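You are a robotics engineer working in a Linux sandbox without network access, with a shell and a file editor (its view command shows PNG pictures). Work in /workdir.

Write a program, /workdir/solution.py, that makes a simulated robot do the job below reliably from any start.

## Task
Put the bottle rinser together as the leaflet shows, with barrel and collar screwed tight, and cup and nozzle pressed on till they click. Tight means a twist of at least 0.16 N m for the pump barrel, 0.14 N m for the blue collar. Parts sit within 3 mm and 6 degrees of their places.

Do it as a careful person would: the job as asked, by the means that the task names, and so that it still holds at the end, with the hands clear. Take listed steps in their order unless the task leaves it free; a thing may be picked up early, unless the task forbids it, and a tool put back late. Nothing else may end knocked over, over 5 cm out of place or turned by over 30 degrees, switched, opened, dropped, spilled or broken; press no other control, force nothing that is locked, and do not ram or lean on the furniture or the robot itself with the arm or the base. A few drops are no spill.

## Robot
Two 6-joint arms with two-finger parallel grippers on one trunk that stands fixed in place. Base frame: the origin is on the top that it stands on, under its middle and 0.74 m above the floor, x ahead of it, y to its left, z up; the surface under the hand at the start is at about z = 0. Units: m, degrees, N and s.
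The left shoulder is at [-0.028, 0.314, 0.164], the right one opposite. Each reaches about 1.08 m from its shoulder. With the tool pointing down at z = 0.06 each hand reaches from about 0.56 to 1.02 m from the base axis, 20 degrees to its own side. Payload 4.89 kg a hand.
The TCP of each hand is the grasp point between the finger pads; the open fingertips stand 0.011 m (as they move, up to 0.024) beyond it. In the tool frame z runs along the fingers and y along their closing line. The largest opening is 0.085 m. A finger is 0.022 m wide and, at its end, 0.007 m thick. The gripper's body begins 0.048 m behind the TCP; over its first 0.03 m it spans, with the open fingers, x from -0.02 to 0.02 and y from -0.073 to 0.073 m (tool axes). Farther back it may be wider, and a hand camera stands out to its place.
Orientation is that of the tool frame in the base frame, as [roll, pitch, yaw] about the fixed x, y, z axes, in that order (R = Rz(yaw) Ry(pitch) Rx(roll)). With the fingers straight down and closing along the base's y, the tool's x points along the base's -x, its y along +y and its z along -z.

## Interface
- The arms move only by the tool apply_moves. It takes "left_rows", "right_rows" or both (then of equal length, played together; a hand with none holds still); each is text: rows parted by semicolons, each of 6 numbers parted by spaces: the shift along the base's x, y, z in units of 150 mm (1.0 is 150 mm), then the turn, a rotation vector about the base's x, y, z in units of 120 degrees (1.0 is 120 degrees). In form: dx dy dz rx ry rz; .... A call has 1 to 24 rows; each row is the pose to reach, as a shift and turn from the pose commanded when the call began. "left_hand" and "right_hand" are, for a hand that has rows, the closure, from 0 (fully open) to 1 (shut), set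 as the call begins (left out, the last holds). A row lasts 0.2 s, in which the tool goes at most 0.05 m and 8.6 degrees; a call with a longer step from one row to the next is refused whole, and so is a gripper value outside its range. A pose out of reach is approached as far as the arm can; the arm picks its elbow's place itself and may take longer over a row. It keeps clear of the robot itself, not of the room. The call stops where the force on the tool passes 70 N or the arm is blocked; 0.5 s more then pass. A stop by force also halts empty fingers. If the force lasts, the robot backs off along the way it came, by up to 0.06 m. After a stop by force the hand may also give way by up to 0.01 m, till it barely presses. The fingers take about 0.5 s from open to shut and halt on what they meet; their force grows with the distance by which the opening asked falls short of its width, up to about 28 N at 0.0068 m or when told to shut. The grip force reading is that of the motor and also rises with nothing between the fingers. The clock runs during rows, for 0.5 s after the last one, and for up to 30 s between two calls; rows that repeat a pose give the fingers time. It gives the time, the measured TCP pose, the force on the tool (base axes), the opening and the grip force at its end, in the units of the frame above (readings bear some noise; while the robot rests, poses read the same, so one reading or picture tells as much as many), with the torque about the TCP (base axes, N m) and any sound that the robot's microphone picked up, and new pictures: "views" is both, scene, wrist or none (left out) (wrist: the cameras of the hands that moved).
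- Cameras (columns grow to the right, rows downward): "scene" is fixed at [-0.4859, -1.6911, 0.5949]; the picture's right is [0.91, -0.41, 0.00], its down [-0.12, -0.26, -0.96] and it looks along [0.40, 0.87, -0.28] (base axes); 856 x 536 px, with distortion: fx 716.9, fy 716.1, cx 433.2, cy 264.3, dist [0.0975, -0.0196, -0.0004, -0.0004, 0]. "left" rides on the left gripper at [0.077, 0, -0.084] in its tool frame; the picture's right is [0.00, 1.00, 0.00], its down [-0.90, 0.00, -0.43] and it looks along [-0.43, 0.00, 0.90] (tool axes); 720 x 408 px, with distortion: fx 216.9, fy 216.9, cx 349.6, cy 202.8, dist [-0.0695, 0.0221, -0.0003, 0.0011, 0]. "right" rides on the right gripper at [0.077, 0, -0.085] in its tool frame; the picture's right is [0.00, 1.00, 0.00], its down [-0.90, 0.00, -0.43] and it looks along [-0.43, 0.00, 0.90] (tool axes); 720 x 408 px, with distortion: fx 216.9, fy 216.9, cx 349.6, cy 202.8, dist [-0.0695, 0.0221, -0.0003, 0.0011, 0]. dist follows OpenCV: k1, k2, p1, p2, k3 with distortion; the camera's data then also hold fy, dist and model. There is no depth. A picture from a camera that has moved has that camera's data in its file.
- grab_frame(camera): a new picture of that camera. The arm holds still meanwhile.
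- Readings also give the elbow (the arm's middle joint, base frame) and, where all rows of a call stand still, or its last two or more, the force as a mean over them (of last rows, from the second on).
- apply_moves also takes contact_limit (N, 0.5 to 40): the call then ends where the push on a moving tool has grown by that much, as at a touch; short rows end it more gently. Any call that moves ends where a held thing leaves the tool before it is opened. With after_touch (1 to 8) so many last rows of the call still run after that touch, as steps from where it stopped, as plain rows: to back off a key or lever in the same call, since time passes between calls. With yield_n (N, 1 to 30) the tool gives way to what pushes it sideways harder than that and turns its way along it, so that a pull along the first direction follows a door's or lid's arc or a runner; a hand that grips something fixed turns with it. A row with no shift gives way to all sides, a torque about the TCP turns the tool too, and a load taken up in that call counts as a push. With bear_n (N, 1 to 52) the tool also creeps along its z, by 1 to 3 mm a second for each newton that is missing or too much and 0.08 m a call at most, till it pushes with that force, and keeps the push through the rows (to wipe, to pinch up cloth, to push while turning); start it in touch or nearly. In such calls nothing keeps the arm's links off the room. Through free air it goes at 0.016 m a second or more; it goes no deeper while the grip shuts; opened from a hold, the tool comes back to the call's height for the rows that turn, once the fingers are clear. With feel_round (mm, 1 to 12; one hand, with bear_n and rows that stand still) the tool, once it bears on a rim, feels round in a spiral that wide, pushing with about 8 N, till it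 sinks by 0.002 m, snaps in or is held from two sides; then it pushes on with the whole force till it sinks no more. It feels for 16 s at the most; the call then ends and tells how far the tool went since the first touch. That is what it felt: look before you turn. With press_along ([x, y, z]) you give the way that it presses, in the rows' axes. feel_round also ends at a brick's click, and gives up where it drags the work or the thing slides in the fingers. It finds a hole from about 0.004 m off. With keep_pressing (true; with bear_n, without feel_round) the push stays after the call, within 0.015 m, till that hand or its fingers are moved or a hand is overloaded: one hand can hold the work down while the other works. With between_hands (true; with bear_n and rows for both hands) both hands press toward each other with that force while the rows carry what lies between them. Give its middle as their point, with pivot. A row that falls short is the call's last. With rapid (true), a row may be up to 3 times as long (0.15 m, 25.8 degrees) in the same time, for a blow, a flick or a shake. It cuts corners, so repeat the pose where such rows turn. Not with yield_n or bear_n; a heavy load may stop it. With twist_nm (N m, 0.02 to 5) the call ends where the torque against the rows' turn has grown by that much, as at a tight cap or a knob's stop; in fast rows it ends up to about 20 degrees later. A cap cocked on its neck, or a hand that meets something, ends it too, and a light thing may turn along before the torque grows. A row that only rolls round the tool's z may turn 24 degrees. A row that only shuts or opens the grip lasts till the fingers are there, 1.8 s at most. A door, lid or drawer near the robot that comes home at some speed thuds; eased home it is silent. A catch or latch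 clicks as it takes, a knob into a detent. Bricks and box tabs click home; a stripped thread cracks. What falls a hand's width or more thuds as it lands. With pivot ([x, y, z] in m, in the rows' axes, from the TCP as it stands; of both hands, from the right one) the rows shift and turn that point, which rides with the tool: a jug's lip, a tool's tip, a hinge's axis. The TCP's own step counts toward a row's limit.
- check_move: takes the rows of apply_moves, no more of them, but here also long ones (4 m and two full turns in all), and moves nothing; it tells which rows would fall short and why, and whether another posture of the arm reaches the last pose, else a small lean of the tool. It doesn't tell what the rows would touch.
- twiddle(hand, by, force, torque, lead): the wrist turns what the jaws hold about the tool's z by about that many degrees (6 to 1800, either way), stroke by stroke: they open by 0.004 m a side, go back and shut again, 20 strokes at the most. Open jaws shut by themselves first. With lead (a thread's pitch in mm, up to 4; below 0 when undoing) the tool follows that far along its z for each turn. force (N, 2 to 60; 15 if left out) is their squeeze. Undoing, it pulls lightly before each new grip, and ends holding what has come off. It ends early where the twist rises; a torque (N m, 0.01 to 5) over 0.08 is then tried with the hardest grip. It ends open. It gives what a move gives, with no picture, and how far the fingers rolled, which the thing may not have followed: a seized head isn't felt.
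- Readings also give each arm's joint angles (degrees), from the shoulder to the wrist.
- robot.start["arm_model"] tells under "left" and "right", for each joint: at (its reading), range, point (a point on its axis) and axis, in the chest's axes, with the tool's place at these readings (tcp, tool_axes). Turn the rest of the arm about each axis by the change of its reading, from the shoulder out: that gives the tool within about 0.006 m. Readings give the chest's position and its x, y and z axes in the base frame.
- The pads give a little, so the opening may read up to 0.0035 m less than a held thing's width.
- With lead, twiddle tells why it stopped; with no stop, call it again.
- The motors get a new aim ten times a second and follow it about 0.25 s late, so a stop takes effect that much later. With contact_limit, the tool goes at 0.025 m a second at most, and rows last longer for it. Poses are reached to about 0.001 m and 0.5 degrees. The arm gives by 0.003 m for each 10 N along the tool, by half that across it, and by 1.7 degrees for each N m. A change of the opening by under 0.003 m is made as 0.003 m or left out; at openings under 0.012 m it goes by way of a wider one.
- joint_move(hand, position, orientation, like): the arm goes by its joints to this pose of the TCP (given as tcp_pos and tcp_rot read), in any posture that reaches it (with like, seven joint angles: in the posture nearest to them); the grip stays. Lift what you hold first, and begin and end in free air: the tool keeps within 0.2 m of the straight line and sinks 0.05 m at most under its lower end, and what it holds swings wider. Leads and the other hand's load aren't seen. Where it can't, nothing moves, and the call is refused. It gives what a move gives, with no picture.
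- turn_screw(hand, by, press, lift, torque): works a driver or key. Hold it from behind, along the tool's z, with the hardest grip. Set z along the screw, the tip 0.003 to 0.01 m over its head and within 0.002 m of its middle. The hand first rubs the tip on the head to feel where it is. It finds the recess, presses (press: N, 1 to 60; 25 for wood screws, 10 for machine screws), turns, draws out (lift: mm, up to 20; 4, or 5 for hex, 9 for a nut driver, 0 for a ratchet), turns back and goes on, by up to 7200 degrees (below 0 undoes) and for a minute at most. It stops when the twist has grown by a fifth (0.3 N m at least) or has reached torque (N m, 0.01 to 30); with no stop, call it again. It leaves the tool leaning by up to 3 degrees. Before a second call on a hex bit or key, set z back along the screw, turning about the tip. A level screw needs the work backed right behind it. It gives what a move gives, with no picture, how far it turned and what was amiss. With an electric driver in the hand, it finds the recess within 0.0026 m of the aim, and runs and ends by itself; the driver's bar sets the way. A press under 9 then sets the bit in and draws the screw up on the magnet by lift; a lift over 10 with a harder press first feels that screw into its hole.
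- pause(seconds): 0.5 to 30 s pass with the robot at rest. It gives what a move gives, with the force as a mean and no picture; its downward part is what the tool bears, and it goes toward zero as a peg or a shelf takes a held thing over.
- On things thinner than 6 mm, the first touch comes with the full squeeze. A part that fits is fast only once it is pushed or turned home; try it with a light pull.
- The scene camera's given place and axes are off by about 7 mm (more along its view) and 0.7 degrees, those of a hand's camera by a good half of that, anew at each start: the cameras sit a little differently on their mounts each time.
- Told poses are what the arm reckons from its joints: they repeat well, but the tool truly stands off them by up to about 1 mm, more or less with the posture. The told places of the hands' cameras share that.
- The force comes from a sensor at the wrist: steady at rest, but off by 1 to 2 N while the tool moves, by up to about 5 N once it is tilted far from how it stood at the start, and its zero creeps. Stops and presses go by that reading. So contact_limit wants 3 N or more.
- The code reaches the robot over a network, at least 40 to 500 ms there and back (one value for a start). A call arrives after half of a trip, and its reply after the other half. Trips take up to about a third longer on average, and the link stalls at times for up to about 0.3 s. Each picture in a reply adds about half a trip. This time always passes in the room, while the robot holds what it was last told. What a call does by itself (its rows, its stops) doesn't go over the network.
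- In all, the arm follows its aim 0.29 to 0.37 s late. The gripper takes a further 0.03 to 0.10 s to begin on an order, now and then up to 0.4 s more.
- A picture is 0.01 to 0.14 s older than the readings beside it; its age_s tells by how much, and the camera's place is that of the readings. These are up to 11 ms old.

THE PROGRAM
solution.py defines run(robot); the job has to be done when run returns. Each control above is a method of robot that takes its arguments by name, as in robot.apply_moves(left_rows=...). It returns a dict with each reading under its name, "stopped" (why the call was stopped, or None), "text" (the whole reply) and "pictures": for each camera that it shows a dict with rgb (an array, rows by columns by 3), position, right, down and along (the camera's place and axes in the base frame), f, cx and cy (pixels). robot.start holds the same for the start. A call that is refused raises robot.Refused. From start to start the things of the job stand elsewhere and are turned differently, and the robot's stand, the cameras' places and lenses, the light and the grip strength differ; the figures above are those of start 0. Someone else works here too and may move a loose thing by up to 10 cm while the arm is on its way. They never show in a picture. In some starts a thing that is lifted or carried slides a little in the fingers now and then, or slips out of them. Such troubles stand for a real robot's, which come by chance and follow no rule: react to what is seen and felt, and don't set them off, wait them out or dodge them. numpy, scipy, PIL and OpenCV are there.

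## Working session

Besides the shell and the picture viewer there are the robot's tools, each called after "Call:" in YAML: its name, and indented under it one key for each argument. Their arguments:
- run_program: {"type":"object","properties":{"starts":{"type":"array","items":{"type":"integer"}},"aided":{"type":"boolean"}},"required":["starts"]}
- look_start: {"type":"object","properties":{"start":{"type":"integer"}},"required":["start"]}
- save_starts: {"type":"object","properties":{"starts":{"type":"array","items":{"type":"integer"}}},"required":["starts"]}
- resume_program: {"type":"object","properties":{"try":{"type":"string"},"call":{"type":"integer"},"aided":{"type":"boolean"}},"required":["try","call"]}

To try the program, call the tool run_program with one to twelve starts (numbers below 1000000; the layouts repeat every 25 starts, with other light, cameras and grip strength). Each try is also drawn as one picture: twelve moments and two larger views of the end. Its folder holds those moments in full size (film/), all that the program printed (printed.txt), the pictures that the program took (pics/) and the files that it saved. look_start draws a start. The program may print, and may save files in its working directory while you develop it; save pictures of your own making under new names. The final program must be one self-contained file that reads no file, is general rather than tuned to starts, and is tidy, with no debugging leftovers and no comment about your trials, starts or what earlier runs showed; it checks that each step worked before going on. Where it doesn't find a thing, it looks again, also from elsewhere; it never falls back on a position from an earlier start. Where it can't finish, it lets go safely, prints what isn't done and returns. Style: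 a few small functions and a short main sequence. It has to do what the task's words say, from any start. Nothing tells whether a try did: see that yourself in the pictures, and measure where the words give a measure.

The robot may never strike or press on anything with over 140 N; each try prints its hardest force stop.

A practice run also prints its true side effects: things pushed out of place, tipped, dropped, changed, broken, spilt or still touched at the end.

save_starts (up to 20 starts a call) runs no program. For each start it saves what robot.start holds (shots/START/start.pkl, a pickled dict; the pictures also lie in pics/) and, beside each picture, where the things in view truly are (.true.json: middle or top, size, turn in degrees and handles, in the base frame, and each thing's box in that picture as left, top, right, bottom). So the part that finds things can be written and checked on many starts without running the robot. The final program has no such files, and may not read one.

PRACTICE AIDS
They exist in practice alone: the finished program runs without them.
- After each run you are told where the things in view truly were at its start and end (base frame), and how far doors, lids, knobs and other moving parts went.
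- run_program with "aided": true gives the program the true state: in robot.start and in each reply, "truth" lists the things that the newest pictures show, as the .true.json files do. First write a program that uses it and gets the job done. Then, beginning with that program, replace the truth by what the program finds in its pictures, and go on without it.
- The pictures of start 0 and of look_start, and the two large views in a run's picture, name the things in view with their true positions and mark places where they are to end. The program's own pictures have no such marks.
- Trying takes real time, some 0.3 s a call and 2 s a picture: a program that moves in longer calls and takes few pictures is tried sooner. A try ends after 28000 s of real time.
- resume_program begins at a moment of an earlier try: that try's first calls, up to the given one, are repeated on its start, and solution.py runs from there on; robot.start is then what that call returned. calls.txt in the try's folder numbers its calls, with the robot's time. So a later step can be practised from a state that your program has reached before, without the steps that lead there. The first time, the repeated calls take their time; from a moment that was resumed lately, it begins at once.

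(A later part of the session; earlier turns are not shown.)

```bash
cd /workdir; python3 -c "
import json,pickle
for s in range(25):
    d=pickle.load(open(f'shots/{s}/start.pkl','rb'))
    print('==',s,d['left_tcp_pos'],d['left_tcp_rot'],d['right_tcp_pos'],d['right_tcp_rot'],d['chest position'], d['scene' if False else 'pictures']['scene']['position'], d['arm_model']['left']['point'][0],d['arm_model']['right']['point'][0])
    t=json.load(open(f'shots/{s}/pics/000_scene.true.json'))
    for th in t['things']: print('   ',th['name'].ljust(14),th['centre'],th['size'],th['yaw'],th['tilt'],th['foot_top_z'])
"
```

```text
== 0 [0.4661, -0.0902, 0.2746] [180.0, 0.0, 180.0] [0.3937, -0.5712, 0.3352] [-179.9, 0.1, -180.0] [-0.0001, -0.0, 0.1641] [-0.4859 -1.6911  0.5949] [0.06, 0.42, 0.0] [0.06, -0.42, 0.0]
    rinser basin   [0.049, -0.182, 0.026] [0.19, 0.19, 0.052] -106.0 0 [0.0, 0.052]
    pump spring    [0.275, -0.22, 0.03] [0.024, 0.024, 0.06] -16.0 0 [0.0, 0.06]
    pump plunger   [0.096, 0.022, 0.041] [0.025, 0.025, 0.082] 71.0 0 [0.0, 0.082]
    pump barrel    [0.173, 0.241, 0.017] [0.034, 0.034, 0.085] 110.0 90 [0.0, 0.034]
    blue collar    [0.26, -0.553, 0.01] [0.046, 0.046, 0.02] -150.0 0 [0.0, 0.02]
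    neck cup       [0.221, -0.348, 0.018] [0.052, 0.052, 0.036] 131.0 0 [0.0, 0.036]
    spray nozzle   [-0.054, -0.462, 0.008] [0.019, 0.019, 0.052] 70.0 95 [-0.003, 0.02]
    leaflet        [0.432, -0.289, 0.133] [0.42, 0.193, 0.265] -93.0 0 [0.0, 0.265]
== 1 [0.5276, 0.1918, 0.3431] [-180.0, 0.0, -180.0] [0.5172, -0.2176, 0.3549] [-180.0, 0.0, -180.0] [-0.0, -0.0, 0.164] [ 0.1224 -0.8969  0.4509] [0.06, 0.42, 0.0] [0.06, -0.42, 0.0]
    rinser basin   [0.386, -0.066, 0.026] [0.19, 0.19, 0.052] 178.0 0 [0.0, 0.052]
    valve ball     [0.185, -0.08, 0.008] [0.016, 0.016, 0.016] -160.0 0 [0.0, 0.016]
    pump spring    [0.522, 0.227, 0.03] [0.024, 0.024, 0.06] 178.0 0 [0.0, 0.06]
    pump plunger   [0.219, 0.074, 0.041] [0.025, 0.025, 0.082] 151.0 0 [0.0, 0.082]
    pump barrel    [0.596, 0.082, 0.017] [0.034, 0.034, 0.085] -90.0 90 [0.0, 0.034]
    blue collar    [0.301, -0.351, 0.01] [0.046, 0.046, 0.02] 51.0 0 [0.0, 0.02]
    neck cup       [0.415, -0.235, 0.018] [0.052, 0.052, 0.036] -14.0 0 [0.0, 0.036]
    spray nozzle   [0.339, -0.47, 0.008] [0.019, 0.019, 0.052] 93.0 95 [-0.003, 0.02]
    leaflet        [0.642, -0.339, 0.133] [0.42, 0.193, 0.265] -92.0 0 [0.0, 0.265]
    little dish    [0.31, 0.12, 0.004] [0.048, 0.048, 0.007] -90.0 0 [0.0, 0.007]
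== 2 [0.5607, 0.3045, 0.289] [179.9, 0.0, 180.0] [0.5464, -0.1269, 0.2495] [179.9, 0.1, 180.0] [0.0002, 0.0, 0.164] [ 0.0594 -0.839   0.4821] [0.06, 0.42, 0.0] [0.06, -0.42, 0.0]
    rinser basin   [0.196, -0.024, 0.026] [0.19, 0.19, 0.052] -87.0 0 [0.0, 0.052]
    pump spring    [0.423, 0.318, 0.03] [0.024, 0.024, 0.06] 69.0 0 [0.0, 0.06]
    pump plunger   [0.238, 0.145, 0.041] [0.025, 0.025, 0.082] 115.0 0 [0.0, 0.082]
    pump barrel    [0.14, 0.147, 0.017] [0.034, 0.034, 0.085] 3.0 90 [0.0, 0.034]
    blue collar    [0.346, -0.164, 0.01] [0.046, 0.046, 0.02] 8.0 0 [0.0, 0.02]
    neck cup       [0.266, -0.176, 0.018] [0.052, 0.052, 0.036] 56.0 0 [0.0, 0.036]
    spray nozzle   [0.37, 0.033, 0.008] [0.019, 0.019, 0.052] -52.0 95 [-0.003, 0.02]
    leaflet        [0.538, -0.194, 0.133] [0.42, 0.193, 0.265] -94.0 0 [0.0, 0.265]
== 3 [0.5573, 0.0635, 0.3207] [-180.0, 0.0, 179.9] [0.5061, -0.417, 0.3444] [180.0, 0.0, -180.0] [0.0001, 0.0, 0.1641] [ 0.0106 -0.2059  1.0888] [0.06, 0.42, 0.0] [0.06, -0.42, 0.0]
    rinser basin   [0.243, -0.167, 0.026] [0.19, 0.19, 0.052] -88.0 0 [0.0, 0.052]
    valve ball     [0.14, 0.007, 0.008] [0.016, 0.016, 0.016] 10.0 0 [0.0, 0.016]
    pump spring    [0.209, 0.275, 0.03] [0.024, 0.024, 0.06] -14.0 0 [0.0, 0.06]
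    pump plunger   [0.44, -0.067, 0.041] [0.025, 0.025, 0.082] 48.0 0 [0.0, 0.082]
    pump barrel    [0.281, 0.056, 0.017] [0.034, 0.034, 0.085] -86.0 90 [0.0, 0.034]
    blue collar    [0.24, -0.471, 0.01] [0.046, 0.046, 0.02] 67.0 0 [0.0, 0.02]
    neck cup       [0.354, -0.423, 0.018] [0.052, 0.052, 0.036] 75.0 0 [0.0, 0.036]
    spray nozzle   [0.245, -0.381, 0.008] [0.019, 0.019, 0.052] 124.0 95 [-0.003, 0.02]
    leaflet        [0.549, -0.34, 0.133] [0.42, 0.193, 0.265] -93.0 0 [0.0, 0.265]
== 4 [0.5592, 0.0376, 0.3244] [180.0, -0.1, 180.0] [0.455, -0.3828, 0.3109] [-180.0, 0.1, -179.9] [-0.0001, 0.0, 0.164] [-0.0048 -0.9375  0.4774] [0.06, 0.42, 0.0] [0.06, -0.42, 0.0]
    rinser basin   [0.219, -0.138, 0.026] [0.19, 0.19, 0.052] -107.0 0 [0.0, 0.052]
    valve ball     [0.386, -0.018, 0.008] [0.016, 0.016, 0.016] 60.0 0 [0.0, 0.016]
    pump spring    [0.592, -0.029, 0.03] [0.024, 0.024, 0.06] -21.0 0 [0.0, 0.06]
    pump plunger   [0.276, 0.055, 0.041] [0.025, 0.025, 0.082] 13.0 0 [0.0, 0.082]
    pump barrel    [0.557, 0.135, 0.017] [0.034, 0.034, 0.085] 144.0 90 [0.0, 0.034]
    blue collar    [0.28, -0.458, 0.01] [0.046, 0.046, 0.02] -15.0 0 [0.0, 0.02]
    neck cup       [0.377, -0.303, 0.018] [0.052, 0.052, 0.036] -175.0 0 [0.0, 0.036]
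    spray nozzle   [0.466, -0.362, 0.008] [0.019, 0.019, 0.052] 110.0 95 [-0.003, 0.02]
    leaflet        [0.64, -0.369, 0.133] [0.42, 0.193, 0.265] -98.0 0 [0.0, 0.265]
    little dish    [0.31, 0.12, 0.004] [0.048, 0.048, 0.007] -90.0 0 [0.0, 0.007]
== 5 [0.5401, 0.4683, 0.3379] [-180.0, 0.1, -180.0] [0.4748, 0.0139, 0.2882] [179.9, 0.1, -180.0] [-0.0, -0.0, 0.164] [-0.0688 -0.9773  0.6891] [0.06, 0.42, 0.0] [0.06, -0.42, 0.0]
    rinser basin   [0.24, 0.047, 0.026] [0.19, 0.19, 0.052] 38.0 0 [0.0, 0.052]
    valve ball     [0.467, 0.23, 0.008] [0.016, 0.016, 0.016] -7.0 0 [0.0, 0.016]
    pump spring    [0.409, 0.324, 0.03] [0.024, 0.024, 0.06] -160.0 0 [0.0, 0.06]
    pump plunger   [0.537, 0.217, 0.041] [0.025, 0.025, 0.082] 78.0 0 [0.0, 0.082]
    pump barrel    [0.395, 0.388, 0.017] [0.034, 0.034, 0.085] -49.0 90 [0.0, 0.034]
    blue collar    [0.451, -0.051, 0.01] [0.046, 0.046, 0.02] 85.0 0 [0.0, 0.02]
    neck cup       [0.311, -0.141, 0.018] [0.052, 0.052, 0.036] -165.0 0 [0.0, 0.036]
    spray nozzle   [0.473, 0.057, 0.008] [0.019, 0.019, 0.052] -86.0 95 [-0.003, 0.02]
    leaflet        [0.652, -0.096, 0.133] [0.42, 0.193, 0.265] -96.0 0 [0.0, 0.265]
    little dish    [0.31, 0.32, 0.004] [0.048, 0.048, 0.007] -90.0 0 [0.0, 0.007]
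== 6 [0.4687, 0.3085, 0.3465] [180.0, 0.0, -180.0] [0.5933, -0.1637, 0.3202] [179.9, 0.0, 180.0] [0.0001, -0.0001, 0.1641] [ 0.2402 -0.9994  0.4072] [0.06, 0.42, 0.0] [0.06, -0.42, 0.0]
    rinser basin   [0.574, 0.033, 0.026] [0.19, 0.19, 0.052] 75.0 0 [0.0, 0.052]
    valve ball     [0.428, 0.028, 0.008] [0.016, 0.016, 0.016] 33.0 0 [0.0, 0.016]
    pump spring    [0.188, 0.251, 0.03] [0.024, 0.024, 0.06] 159.0 0 [0.0, 0.06]
    pump plunger   [0.34, 0.311, 0.041] [0.025, 0.025, 0.082] 117.0 0 [0.0, 0.082]
    pump barrel    [0.142, 0.155, 0.017] [0.034, 0.034, 0.085] 51.0 90 [0.0, 0.034]
    blue collar    [0.128, -0.167, 0.01] [0.046, 0.046, 0.02] 63.0 0 [0.0, 0.02]
    neck cup       [0.377, -0.205, 0.018] [0.052, 0.052, 0.036] -138.0 0 [0.0, 0.036]
    spray nozzle   [0.271, -0.381, 0.008] [0.019, 0.019, 0.052] -155.0 95 [-0.003, 0.02]
    leaflet        [0.595, -0.358, 0.133] [0.42, 0.193, 0.265] -86.0 0 [0.0, 0.265]
    little dish    [0.31, 0.22, 0.004] [0.048, 0.048, 0.007] -90.0 0 [0.0, 0.007]
== 7 [0.4824, 0.4459, 0.2471] [-180.0, 0.0, -180.0] [0.5574, -0.0633, 0.2892] [179.9, 0.0, -180.0] [-0.0001, -0.0001, 0.1639] [ 0.1985 -0.6866  0.5302] [0.06, 0.42, 0.0] [0.06, -0.42, 0.0]
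    rinser basin   [0.328, 0.14, 0.026] [0.19, 0.19, 0.052] 176.0 0 [0.0, 0.052]
    valve ball     [0.378, 0.294, 0.008] [0.016, 0.016, 0.016] 128.0 0 [0.0, 0.016]
    pump spring    [0.504, 0.28, 0.03] [0.024, 0.024, 0.06] -85.0 0 [0.0, 0.06]
    pump plunger   [0.219, 0.501, 0.041] [0.025, 0.025, 0.082] -2.0 0 [0.0, 0.082]
    pump barrel    [0.436, 0.432, 0.017] [0.034, 0.034, 0.085] -46.0 90 [0.0, 0.034]
    blue collar    [0.45, -0.063, 0.01] [0.046, 0.046, 0.02] 82.0 0 [0.0, 0.02]
    neck cup       [0.396, -0.247, 0.018] [0.052, 0.052, 0.036] 158.0 0 [0.0, 0.036]
    spray nozzle   [0.184, -0.12, 0.008] [0.019, 0.019, 0.052] -84.0 95 [-0.003, 0.02]
    leaflet        [0.652, -0.079, 0.133] [0.42, 0.193, 0.265] -92.0 0 [0.0, 0.265]
    little dish    [0.31, 0.42, 0.004] [0.048, 0.048, 0.007] -90.0 0 [0.0, 0.007]
== 8 [0.5612, -0.0079, 0.3314] [-179.9, 0.0, 180.0] [0.3145, -0.7873, 0.2717] [180.0, 0.0, 180.0] [0.0001, 0.0001, 0.164] [-0.1615  0.3322  0.638 ] [0.06, 0.42, 0.0] [0.06, -0.42, 0.0]
    rinser basin   [0.385, -0.115, 0.026] [0.19, 0.19, 0.052] -93.0 0 [0.0, 0.052]
    valve ball     [0.374, 0.027, 0.008] [0.016, 0.016, 0.016] -94.0 0 [0.0, 0.016]
    pump spring    [0.279, 0.051, 0.03] [0.024, 0.024, 0.06] -156.0 0 [0.0, 0.06]
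    pump plunger   [0.249, -0.08, 0.041] [0.025, 0.025, 0.082] 7.0 0 [0.0, 0.082]
    pump barrel    [0.269, -0.298, 0.017] [0.034, 0.034, 0.085] 177.0 90 [0.0, 0.034]
    blue collar    [0.384, -0.368, 0.01] [0.046, 0.046, 0.02] 142.0 0 [0.0, 0.02]
    neck cup       [0.31, -0.544, 0.018] [0.052, 0.052, 0.036] -125.0 0 [0.0, 0.036]
    spray nozzle   [0.392, -0.293, 0.008] [0.019, 0.019, 0.052] 21.0 95 [-0.003, 0.02]
    hopper         [0.25, -1.065, 0.044] [0.156, 0.132, 0.088] -92.0 0 [0.0, 0.088]
== 9 [0.3825, -0.0667, 0.2948] [180.0, 0.0, 180.0] [0.525, -0.5877, 0.305] [-180.0, 0.1, -179.9] [0.0001, 0.0001, 0.1641] [0.0089 0.5025 0.4525] [0.06, 0.42, 0.0] [0.06, -0.42, 0.0]
    rinser basin   [0.219, -0.2, 0.026] [0.19, 0.19, 0.052] 0.0 0 [0.0, 0.052]
    valve ball     [0.505, -0.043, 0.008] [0.016, 0.016, 0.016] -163.0 0 [0.0, 0.016]
    pump spring    [0.344, -0.044, 0.03] [0.024, 0.024, 0.06] 66.0 0 [0.0, 0.06]
    pump plunger   [0.311, 0.008, 0.041] [0.025, 0.025, 0.082] -130.0 0 [0.0, 0.082]
    pump barrel    [0.455, 0.019, 0.017] [0.034, 0.034, 0.085] 101.0 90 [0.0, 0.034]
    blue collar    [0.353, -0.515, 0.01] [0.046, 0.046, 0.02] -20.0 0 [0.0, 0.02]
    neck cup       [0.361, -0.402, 0.018] [0.052, 0.052, 0.036] -32.0 0 [0.0, 0.036]
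    spray nozzle   [0.356, -0.172, 0.008] [0.019, 0.019, 0.052] -120.0 95 [-0.003, 0.02]
    little dish    [0.31, 0.12, 0.004] [0.048, 0.048, 0.007] -90.0 0 [0.0, 0.007]
    leaflet        [0.657, -0.231, 0.133] [0.42, 0.193, 0.265] -94.0 0 [0.0, 0.265]
== 10 [0.5445, 0.5971, 0.2889] [180.0, 0.0, 180.0] [0.4746, -0.0152, 0.2891] [180.0, 0.0, 180.0] [-0.0, 0.0, 0.164] [0.0742 0.0344 1.0902] [0.06, 0.42, 0.0] [0.06, -0.42, 0.0]
    rinser basin   [0.268, 0.133, 0.026] [0.19, 0.19, 0.052] -27.0 0 [0.0, 0.052]
    valve ball     [0.485, 0.274, 0.008] [0.016, 0.016, 0.016] -108.0 0 [0.0, 0.016]
    pump spring    [0.547, 0.328, 0.03] [0.024, 0.024, 0.06] 113.0 0 [0.0, 0.06]
    pump plunger   [0.315, 0.485, 0.041] [0.025, 0.025, 0.082] 146.0 0 [0.0, 0.082]
    pump barrel    [0.376, 0.337, 0.017] [0.034, 0.034, 0.085] 109.0 90 [0.0, 0.034]
    blue collar    [0.161, -0.044, 0.01] [0.046, 0.046, 0.02] 67.0 0 [0.0, 0.02]
    neck cup       [0.296, -0.199, 0.018] [0.052, 0.052, 0.036] 56.0 0 [0.0, 0.036]
    spray nozzle   [0.231, -0.088, 0.008] [0.019, 0.019, 0.052] -100.0 95 [-0.003, 0.02]
    leaflet        [0.598, -0.093, 0.133] [0.42, 0.193, 0.265] -93.0 0 [0.0, 0.265]
== 11 [0.5602, -0.0283, 0.3154] [180.0, 0.0, 179.9] [0.477, -0.6044, 0.2579] [180.0, 0.0, 179.9] [-0.0001, -0.0001, 0.1641] [0.1206 0.5164 0.5326] [0.06, 0.42, 0.0] [0.06, -0.42, 0.0]
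    rinser basin   [0.332, -0.159, 0.026] [0.19, 0.19, 0.052] 178.0 0 [0.0, 0.052]
    valve ball     [0.136, -0.133, 0.008] [0.016, 0.016, 0.016] 138.0 0 [0.0, 0.016]
    pump spring    [0.271, -0.014, 0.03] [0.024, 0.024, 0.06] -54.0 0 [0.0, 0.06]
    pump plunger   [0.236, 0.095, 0.041] [0.025, 0.025, 0.082] 93.0 0 [0.0, 0.082]
    pump barrel    [0.518, 0.042, 0.017] [0.034, 0.034, 0.085] -146.0 90 [0.0, 0.034]
    blue collar    [0.395, -0.312, 0.01] [0.046, 0.046, 0.02] 147.0 0 [0.0, 0.02]
    neck cup       [0.384, -0.506, 0.018] [0.052, 0.052, 0.036] -101.0 0 [0.0, 0.036]
    spray nozzle   [0.152, -0.335, 0.008] [0.019, 0.019, 0.052] -55.0 95 [-0.003, 0.02]
    leaflet        [0.631, -0.434, 0.133] [0.42, 0.193, 0.265] -100.0 0 [0.0, 0.265]
    little dish    [0.31, 0.12, 0.004] [0.048, 0.048, 0.007] -90.0 0 [0.0, 0.007]
== 12 [0.6204, 0.0665, 0.2915] [180.0, 0.0, -180.0] [0.4766, -0.4241, 0.2576] [180.0, 0.0, -179.9] [-0.0001, 0.0, 0.164] [ 0.0299 -0.057   1.0705] [0.06, 0.42, 0.0] [0.06, -0.42, 0.0]
    rinser basin   [0.225, -0.133, 0.026] [0.19, 0.19, 0.052] 59.0 0 [0.0, 0.052]
    valve ball     [0.448, 0.062, 0.008] [0.016, 0.016, 0.016] 36.0 0 [0.0, 0.016]
    pump spring    [0.216, 0.116, 0.03] [0.024, 0.024, 0.06] 45.0 0 [0.0, 0.06]
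    pump plunger   [0.205, 0.197, 0.041] [0.025, 0.025, 0.082] -128.0 0 [0.0, 0.082]
    pump barrel    [0.47, -0.001, 0.017] [0.034, 0.034, 0.085] 126.0 90 [0.0, 0.034]
    blue collar    [0.336, -0.492, 0.01] [0.046, 0.046, 0.02] 40.0 0 [0.0, 0.02]
    neck cup       [0.331, -0.353, 0.018] [0.052, 0.052, 0.036] -127.0 0 [0.0, 0.036]
    spray nozzle   [0.421, -0.272, 0.008] [0.019, 0.019, 0.052] 49.0 95 [-0.003, 0.02]
    leaflet        [0.61, -0.46, 0.133] [0.42, 0.193, 0.265] -89.0 0 [0.0, 0.265]
    little dish    [0.31, 0.12, 0.004] [0.048, 0.048, 0.007] -90.0 0 [0.0, 0.007]
== 13 [0.6028, 0.4064, 0.3296] [180.0, 0.0, -180.0] [0.5482, -0.1186, 0.2937] [-180.0, -0.1, -179.9] [-0.0001, -0.0001, 0.164] [0.0634 0.0403 1.0746] [0.06, 0.42, 0.0] [0.06, -0.42, 0.0]
    rinser basin   [0.301, 0.092, 0.026] [0.19, 0.19, 0.052] -163.0 0 [0.0, 0.052]
    valve ball     [0.438, 0.383, 0.008] [0.016, 0.016, 0.016] -11.0 0 [0.0, 0.016]
    pump spring    [0.557, 0.272, 0.03] [0.024, 0.024, 0.06] 99.0 0 [0.0, 0.06]
    pump plunger   [0.504, 0.223, 0.041] [0.025, 0.025, 0.082] 114.0 0 [0.0, 0.082]
    pump barrel    [0.544, 0.343, 0.017] [0.034, 0.034, 0.085] 98.0 90 [0.0, 0.034]
    blue collar    [0.366, -0.085, 0.01] [0.046, 0.046, 0.02] 45.0 0 [0.0, 0.02]
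    neck cup       [0.31, -0.305, 0.018] [0.052, 0.052, 0.036] 154.0 0 [0.0, 0.036]
    spray nozzle   [0.278, -0.198, 0.008] [0.019, 0.019, 0.052] 176.0 95 [-0.003, 0.02]
    leaflet        [0.598, -0.065, 0.133] [0.42, 0.193, 0.265] -101.0 0 [0.0, 0.265]
    little dish    [0.31, 0.32, 0.004] [0.048, 0.048, 0.007] -90.0 0 [0.0, 0.007]
== 14 [0.5077, 0.3428, 0.2718] [-180.0, 0.0, -180.0] [0.5519, -0.0994, 0.3076] [179.9, 0.1, 180.0] [0.0, -0.0002, 0.164] [ 0.1708 -0.9329  0.5216] [0.06, 0.42, 0.0] [0.06, -0.42, 0.0]
    rinser basin   [0.212, 0.05, 0.026] [0.19, 0.19, 0.052] -165.0 0 [0.0, 0.052]
    valve ball     [0.362, 0.003, 0.008] [0.016, 0.016, 0.016] -141.0 0 [0.0, 0.016]
    pump spring    [0.412, 0.372, 0.03] [0.024, 0.024, 0.06] 104.0 0 [0.0, 0.06]
    pump plunger   [0.591, 0.105, 0.041] [0.025, 0.025, 0.082] 106.0 0 [0.0, 0.082]
    pump barrel    [0.555, 0.221, 0.017] [0.034, 0.034, 0.085] 165.0 90 [0.0, 0.034]
    blue collar    [0.339, -0.185, 0.01] [0.046, 0.046, 0.02] -6.0 0 [0.0, 0.02]
    neck cup       [0.221, -0.298, 0.018] [0.052, 0.052, 0.036] -48.0 0 [0.0, 0.036]
    spray nozzle   [0.416, -0.155, 0.008] [0.019, 0.019, 0.052] -71.0 95 [-0.003, 0.02]
    leaflet        [0.628, -0.332, 0.133] [0.42, 0.193, 0.265] -92.0 0 [0.0, 0.265]
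    little dish    [0.31, 0.22, 0.004] [0.048, 0.048, 0.007] -90.0 0 [0.0, 0.007]
== 15 [0.5613, -0.0122, 0.3015] [180.0, 0.0, 180.0] [0.5304, -0.4576, 0.2841] [-180.0, 0.0, -180.0] [-0.0001, 0.0002, 0.164] [ 0.075  -0.9786  0.3899] [0.06, 0.42, 0.0] [0.06, -0.42, 0.0]
    rinser basin   [0.366, -0.174, 0.026] [0.19, 0.19, 0.052] -178.0 0 [0.0, 0.052]
    valve ball     [0.41, 0.053, 0.008] [0.016, 0.016, 0.016] -41.0 0 [0.0, 0.016]
    pump spring    [0.236, -0.066, 0.03] [0.024, 0.024, 0.06] 93.0 0 [0.0, 0.06]
    pump plunger   [0.354, 0.032, 0.041] [0.025, 0.025, 0.082] -82.0 0 [0.0, 0.082]
    pump barrel    [0.514, 0.026, 0.017] [0.034, 0.034, 0.085] 90.0 90 [0.0, 0.034]
    blue collar    [0.346, -0.326, 0.01] [0.046, 0.046, 0.02] -46.0 0 [0.0, 0.02]
    neck cup       [0.479, -0.417, 0.018] [0.052, 0.052, 0.036] 29.0 0 [0.0, 0.036]
    spray nozzle   [0.26, -0.377, 0.008] [0.019, 0.019, 0.052] -125.0 95 [-0.003, 0.02]
    leaflet        [0.648, -0.314, 0.133] [0.42, 0.193, 0.265] -96.0 0 [0.0, 0.265]
    little dish    [0.31, 0.12, 0.004] [0.048, 0.048, 0.007] -90.0 0 [0.0, 0.007]
== 16 [0.5394, 0.1554, 0.3523] [180.0, 0.0, 180.0] [0.5689, -0.2754, 0.3232] [180.0, 0.0, 180.0] [0.0, -0.0001, 0.1639] [ 0.0508 -0.9731  0.4761] [0.06, 0.42, 0.0] [0.06, -0.42, 0.0]
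    rinser basin   [0.39, -0.068, 0.026] [0.19, 0.19, 0.052] -2.0 0 [0.0, 0.052]
    valve ball     [0.275, 0.071, 0.008] [0.016, 0.016, 0.016] 113.0 0 [0.0, 0.016]
    pump spring    [0.16, -0.015, 0.03] [0.024, 0.024, 0.06] -99.0 0 [0.0, 0.06]
    pump plunger   [0.545, 0.07, 0.041] [0.025, 0.025, 0.082] -155.0 0 [0.0, 0.082]
    pump barrel    [0.545, 0.248, 0.017] [0.034, 0.034, 0.085] 112.0 90 [0.0, 0.034]
    blue collar    [0.316, -0.321, 0.01] [0.046, 0.046, 0.02] -60.0 0 [0.0, 0.02]
    neck cup       [0.419, -0.249, 0.018] [0.052, 0.052, 0.036] 6.0 0 [0.0, 0.036]
    spray nozzle   [0.236, -0.444, 0.008] [0.019, 0.019, 0.052] -11.0 95 [-0.003, 0.02]
    leaflet        [0.617, -0.344, 0.133] [0.42, 0.193, 0.265] -92.0 0 [0.0, 0.265]
    little dish    [0.31, 0.12, 0.004] [0.048, 0.048, 0.007] -90.0 0 [0.0, 0.007]
== 17 [0.5532, 0.0926, 0.2671] [180.0, 0.0, -180.0] [0.5687, -0.2976, 0.2934] [-180.0, 0.0, 180.0] [0.0, 0.0, 0.1639] [-0.1042 -0.0057  0.8286] [0.06, 0.42, 0.0] [0.06, -0.42, 0.0]
    rinser basin   [0.204, 0.011, 0.026] [0.19, 0.19, 0.052] 83.0 0 [0.0, 0.052]
    valve ball     [-0.048, 0.079, 0.008] [0.016, 0.016, 0.016] -95.0 0 [0.0, 0.016]
    pump spring    [0.235, -0.14, 0.03] [0.024, 0.024, 0.06] 121.0 0 [0.0, 0.06]
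    pump plunger   [0.112, 0.157, 0.041] [0.025, 0.025, 0.082] -28.0 0 [0.0, 0.082]
    pump barrel    [0.247, 0.197, 0.017] [0.034, 0.034, 0.085] 114.0 90 [0.0, 0.034]
    blue collar    [0.134, -0.148, 0.01] [0.046, 0.046, 0.02] -178.0 0 [0.0, 0.02]
    neck cup       [0.229, -0.282, 0.018] [0.052, 0.052, 0.036] 172.0 0 [0.0, 0.036]
    leaflet        [0.423, -0.274, 0.133] [0.42, 0.193, 0.265] -90.0 0 [0.0, 0.265]
== 18 [0.4751, 0.0204, 0.2968] [-179.9, 0.1, -179.9] [0.5067, -0.5175, 0.3105] [-180.0, 0.1, -180.0] [0.0001, -0.0, 0.164] [-0.1091 -1.3986  0.4129] [0.06, 0.42, 0.0] [0.06, -0.42, 0.0]
    rinser basin   [0.306, -0.159, 0.026] [0.19, 0.19, 0.052] -106.0 0 [0.0, 0.052]
    pump spring    [0.596, 0.109, 0.03] [0.024, 0.024, 0.06] -179.0 0 [0.0, 0.06]
    pump plunger   [0.399, 0.016, 0.041] [0.025, 0.025, 0.082] -23.0 0 [0.0, 0.082]
    pump barrel    [0.543, -0.146, 0.017] [0.034, 0.034, 0.085] 70.0 90 [0.0, 0.034]
    blue collar    [0.313, -0.445, 0.01] [0.046, 0.046, 0.02] 60.0 0 [0.0, 0.02]
    neck cup       [0.187, -0.391, 0.018] [0.052, 0.052, 0.036] 90.0 0 [0.0, 0.036]
    spray nozzle   [0.425, -0.32, 0.008] [0.019, 0.019, 0.052] -102.0 95 [-0.003, 0.02]
    leaflet        [0.65, -0.412, 0.133] [0.42, 0.193, 0.265] -94.0 0 [0.0, 0.265]
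    little dish    [0.31, 0.12, 0.004] [0.048, 0.048, 0.007] -90.0 0 [0.0, 0.007]
== 19 [0.5561, 0.076, 0.3028] [-180.0, 0.0, -180.0] [0.5541, -0.5483, 0.2504] [-180.0, 0.0, 179.9] [-0.0001, -0.0, 0.1642] [-0.0997 -0.0088  0.8321] [0.06, 0.42, 0.0] [0.06, -0.42, 0.0]
    rinser basin   [0.095, -0.164, 0.026] [0.19, 0.19, 0.052] -88.0 0 [0.0, 0.052]
    valve ball     [0.273, 0.158, 0.008] [0.016, 0.016, 0.016] -98.0 0 [0.0, 0.016]
    pump spring    [0.228, 0.243, 0.03] [0.024, 0.024, 0.06] -138.0 0 [0.0, 0.06]
    pump plunger   [0.196, 0.073, 0.041] [0.025, 0.025, 0.082] -72.0 0 [0.0, 0.082]
    pump barrel    [0.315, 0.0, 0.017] [0.034, 0.034, 0.085] 7.0 90 [0.0, 0.034]
    blue collar    [0.329, -0.149, 0.01] [0.046, 0.046, 0.02] -121.0 0 [0.0, 0.02]
    neck cup       [0.294, -0.235, 0.018] [0.052, 0.052, 0.036] 52.0 0 [0.0, 0.036]
    leaflet        [0.51, -0.262, 0.133] [0.42, 0.193, 0.265] -98.0 0 [0.0, 0.265]
== 20 [0.5747, 0.1972, 0.3479] [180.0, 0.0, -180.0] [0.5325, -0.1741, 0.3385] [180.0, 0.0, 180.0] [-0.0, -0.0, 0.164] [ 0.0087 -0.9108  0.4187] [0.06, 0.42, 0.0] [0.06, -0.42, 0.0]
    rinser basin   [0.263, -0.05, 0.026] [0.19, 0.19, 0.052] 145.0 0 [0.0, 0.052]
    valve ball     [0.38, 0.266, 0.008] [0.016, 0.016, 0.016] 98.0 0 [0.0, 0.016]
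    pump spring    [0.387, 0.212, 0.03] [0.024, 0.024, 0.06] 119.0 0 [0.0, 0.06]
    pump plunger   [0.624, 0.266, 0.041] [0.025, 0.025, 0.082] -102.0 0 [0.0, 0.082]
    pump barrel    [0.204, 0.172, 0.017] [0.034, 0.034, 0.085] 175.0 90 [0.0, 0.034]
    blue collar    [0.361, -0.305, 0.01] [0.046, 0.046, 0.02] -162.0 0 [0.0, 0.02]
    neck cup       [0.25, -0.281, 0.018] [0.052, 0.052, 0.036] -63.0 0 [0.0, 0.036]
    spray nozzle   [0.415, -0.222, 0.008] [0.019, 0.019, 0.052] -146.0 95 [-0.003, 0.02]
    leaflet        [0.6, -0.266, 0.133] [0.42, 0.193, 0.265] -89.0 0 [0.0, 0.265]
    little dish    [0.31, 0.22, 0.004] [0.048, 0.048, 0.007] -90.0 0 [0.0, 0.007]
== 21 [0.5984, -0.0132, 0.2978] [-180.0, 0.0, 180.0] [0.4668, -0.5144, 0.26] [-179.9, 0.1, -180.0] [-0.0001, 0.0001, 0.164] [0.0996 0.0092 0.9933] [0.06, 0.42, 0.0] [0.06, -0.42, 0.0]
    rinser basin   [0.17, -0.152, 0.026] [0.19, 0.19, 0.052] -18.0 0 [0.0, 0.052]
    valve ball     [0.494, -0.029, 0.008] [0.016, 0.016, 0.016] -123.0 0 [0.0, 0.016]
    pump spring    [0.316, 0.034, 0.03] [0.024, 0.024, 0.06] -83.0 0 [0.0, 0.06]
    pump plunger   [0.137, 0.046, 0.041] [0.025, 0.025, 0.082] -13.0 0 [0.0, 0.082]
    pump barrel    [0.407, -0.094, 0.017] [0.034, 0.034, 0.085] -9.0 90 [0.0, 0.034]
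    blue collar    [0.336, -0.437, 0.01] [0.046, 0.046, 0.02] -159.0 0 [0.0, 0.02]
    neck cup       [0.229, -0.403, 0.018] [0.052, 0.052, 0.036] 44.0 0 [0.0, 0.036]
    spray nozzle   [0.329, -0.075, 0.008] [0.019, 0.019, 0.052] 103.0 95 [-0.003, 0.02]
    leaflet        [0.594, -0.337, 0.133] [0.42, 0.193, 0.265] -99.0 0 [0.0, 0.265]
== 22 [0.6103, 0.0832, 0.2946] [180.0, 0.0, -180.0] [0.6077, -0.4073, 0.3035] [-180.0, 0.0, -180.0] [-0.0, -0.0, 0.1639] [-0.188   0.0858  1.3984] [0.06, 0.42, 0.0] [0.06, -0.42, 0.0]
    rinser basin   [0.349, -0.089, 0.026] [0.19, 0.19, 0.052] -82.0 0 [0.0, 0.052]
    valve ball     [0.38, 0.05, 0.008] [0.016, 0.016, 0.016] 44.0 0 [0.0, 0.016]
    pump spring    [0.086, -0.031, 0.03] [0.024, 0.024, 0.06] 22.0 0 [0.0, 0.06]
    pump plunger   [0.19, 0.201, 0.041] [0.025, 0.025, 0.082] -149.0 0 [0.0, 0.082]
    pump barrel    [0.244, 0.085, 0.017] [0.034, 0.034, 0.085] 159.0 90 [0.0, 0.034]
    blue collar    [0.187, -0.249, 0.01] [0.046, 0.046, 0.02] -112.0 0 [0.0, 0.02]
    neck cup       [0.442, -0.303, 0.018] [0.052, 0.052, 0.036] 85.0 0 [0.0, 0.036]
    spray nozzle   [0.184, -0.01, 0.008] [0.019, 0.019, 0.052] -164.0 95 [-0.003, 0.02]
    leaflet        [0.609, -0.294, 0.133] [0.42, 0.193, 0.265] -95.0 0 [0.0, 0.265]
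== 23 [0.5565, 0.4971, 0.2819] [-179.9, 0.0, -179.9] [0.4729, -0.0397, 0.3495] [180.0, 0.0, 180.0] [0.0, 0.0, 0.164] [-0.2185  0.2675  1.1287] [0.06, 0.42, 0.0] [0.06, -0.42, 0.0]
    rinser basin   [0.237, 0.01, 0.026] [0.19, 0.19, 0.052] -173.0 0 [0.0, 0.052]
    pump spring    [0.103, 0.105, 0.03] [0.024, 0.024, 0.06] 1.0 0 [0.0, 0.06]
    pump plunger   [0.358, 0.324, 0.041] [0.025, 0.025, 0.082] 175.0 0 [0.0, 0.082]
    pump barrel    [0.0, 0.276, 0.017] [0.034, 0.034, 0.085] -179.0 90 [0.0, 0.034]
    blue collar    [0.215, -0.294, 0.01] [0.046, 0.046, 0.02] -18.0 0 [0.0, 0.02]
    neck cup       [0.087, -0.153, 0.018] [0.052, 0.052, 0.036] -157.0 0 [0.0, 0.036]
    spray nozzle   [-0.023, -0.257, 0.008] [0.019, 0.019, 0.052] -174.0 95 [-0.003, 0.02]
    leaflet        [0.509, -0.202, 0.133] [0.42, 0.193, 0.265] -96.0 0 [0.0, 0.265]
== 24 [0.5799, 0.1432, 0.2511] [180.0, 0.0, 180.0] [0.552, -0.2714, 0.3275] [180.0, 0.0, 180.0] [0.0001, 0.0001, 0.1641] [0.0169 0.7526 0.5616] [0.06, 0.42, 0.0] [0.06, -0.42, 0.0]
    rinser basin   [0.258, -0.119, 0.026] [0.19, 0.19, 0.052] 146.0 0 [0.0, 0.052]
    valve ball     [0.26, 0.086, 0.008] [0.016, 0.016, 0.016] 171.0 0 [0.0, 0.016]
    pump spring    [0.327, 0.342, 0.03] [0.024, 0.024, 0.06] -15.0 0 [0.0, 0.06]
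    pump barrel    [0.169, 0.19, 0.017] [0.034, 0.034, 0.085] 102.0 90 [0.0, 0.034]
    blue collar    [0.377, -0.347, 0.01] [0.046, 0.046, 0.02] 166.0 0 [0.0, 0.02]
    neck cup       [0.23, -0.384, 0.018] [0.052, 0.052, 0.036] 44.0 0 [0.0, 0.036]
    spray nozzle   [0.387, -0.537, 0.008] [0.019, 0.019, 0.052] -78.0 95 [-0.003, 0.02]
    leaflet        [0.588, -0.361, 0.133] [0.42, 0.193, 0.265] -96.0 0 [0.0, 0.265]
    little dish    [0.26, 0.17, 0.004] [0.048, 0.048, 0.007] -90.0 0 [0.0, 0.007]
```

```bash
cd /workdir; python3 -c "
import cv2,numpy as np
for k in range(3):
    ims=[cv2.resize(cv2.imread(f'shots/{s}/pics/000_scene.png'),(642,402),interpolation=cv2.INTER_AREA) for s in range(k*9,min(25,k*9+9))]
    for i,im in enumerate(ims): cv2.putText(im,str(k*9+i),(10,30),0,1,(0,255,255),2)
    while len(ims)<9: ims.append(ims[0]*0)
    cv2.imwrite(f'/tmp/m{k}.png',np.vstack([np.hstack(ims[i*3:i*3+3]) for i in range(3)]))
"
```

```text
(no output)
```

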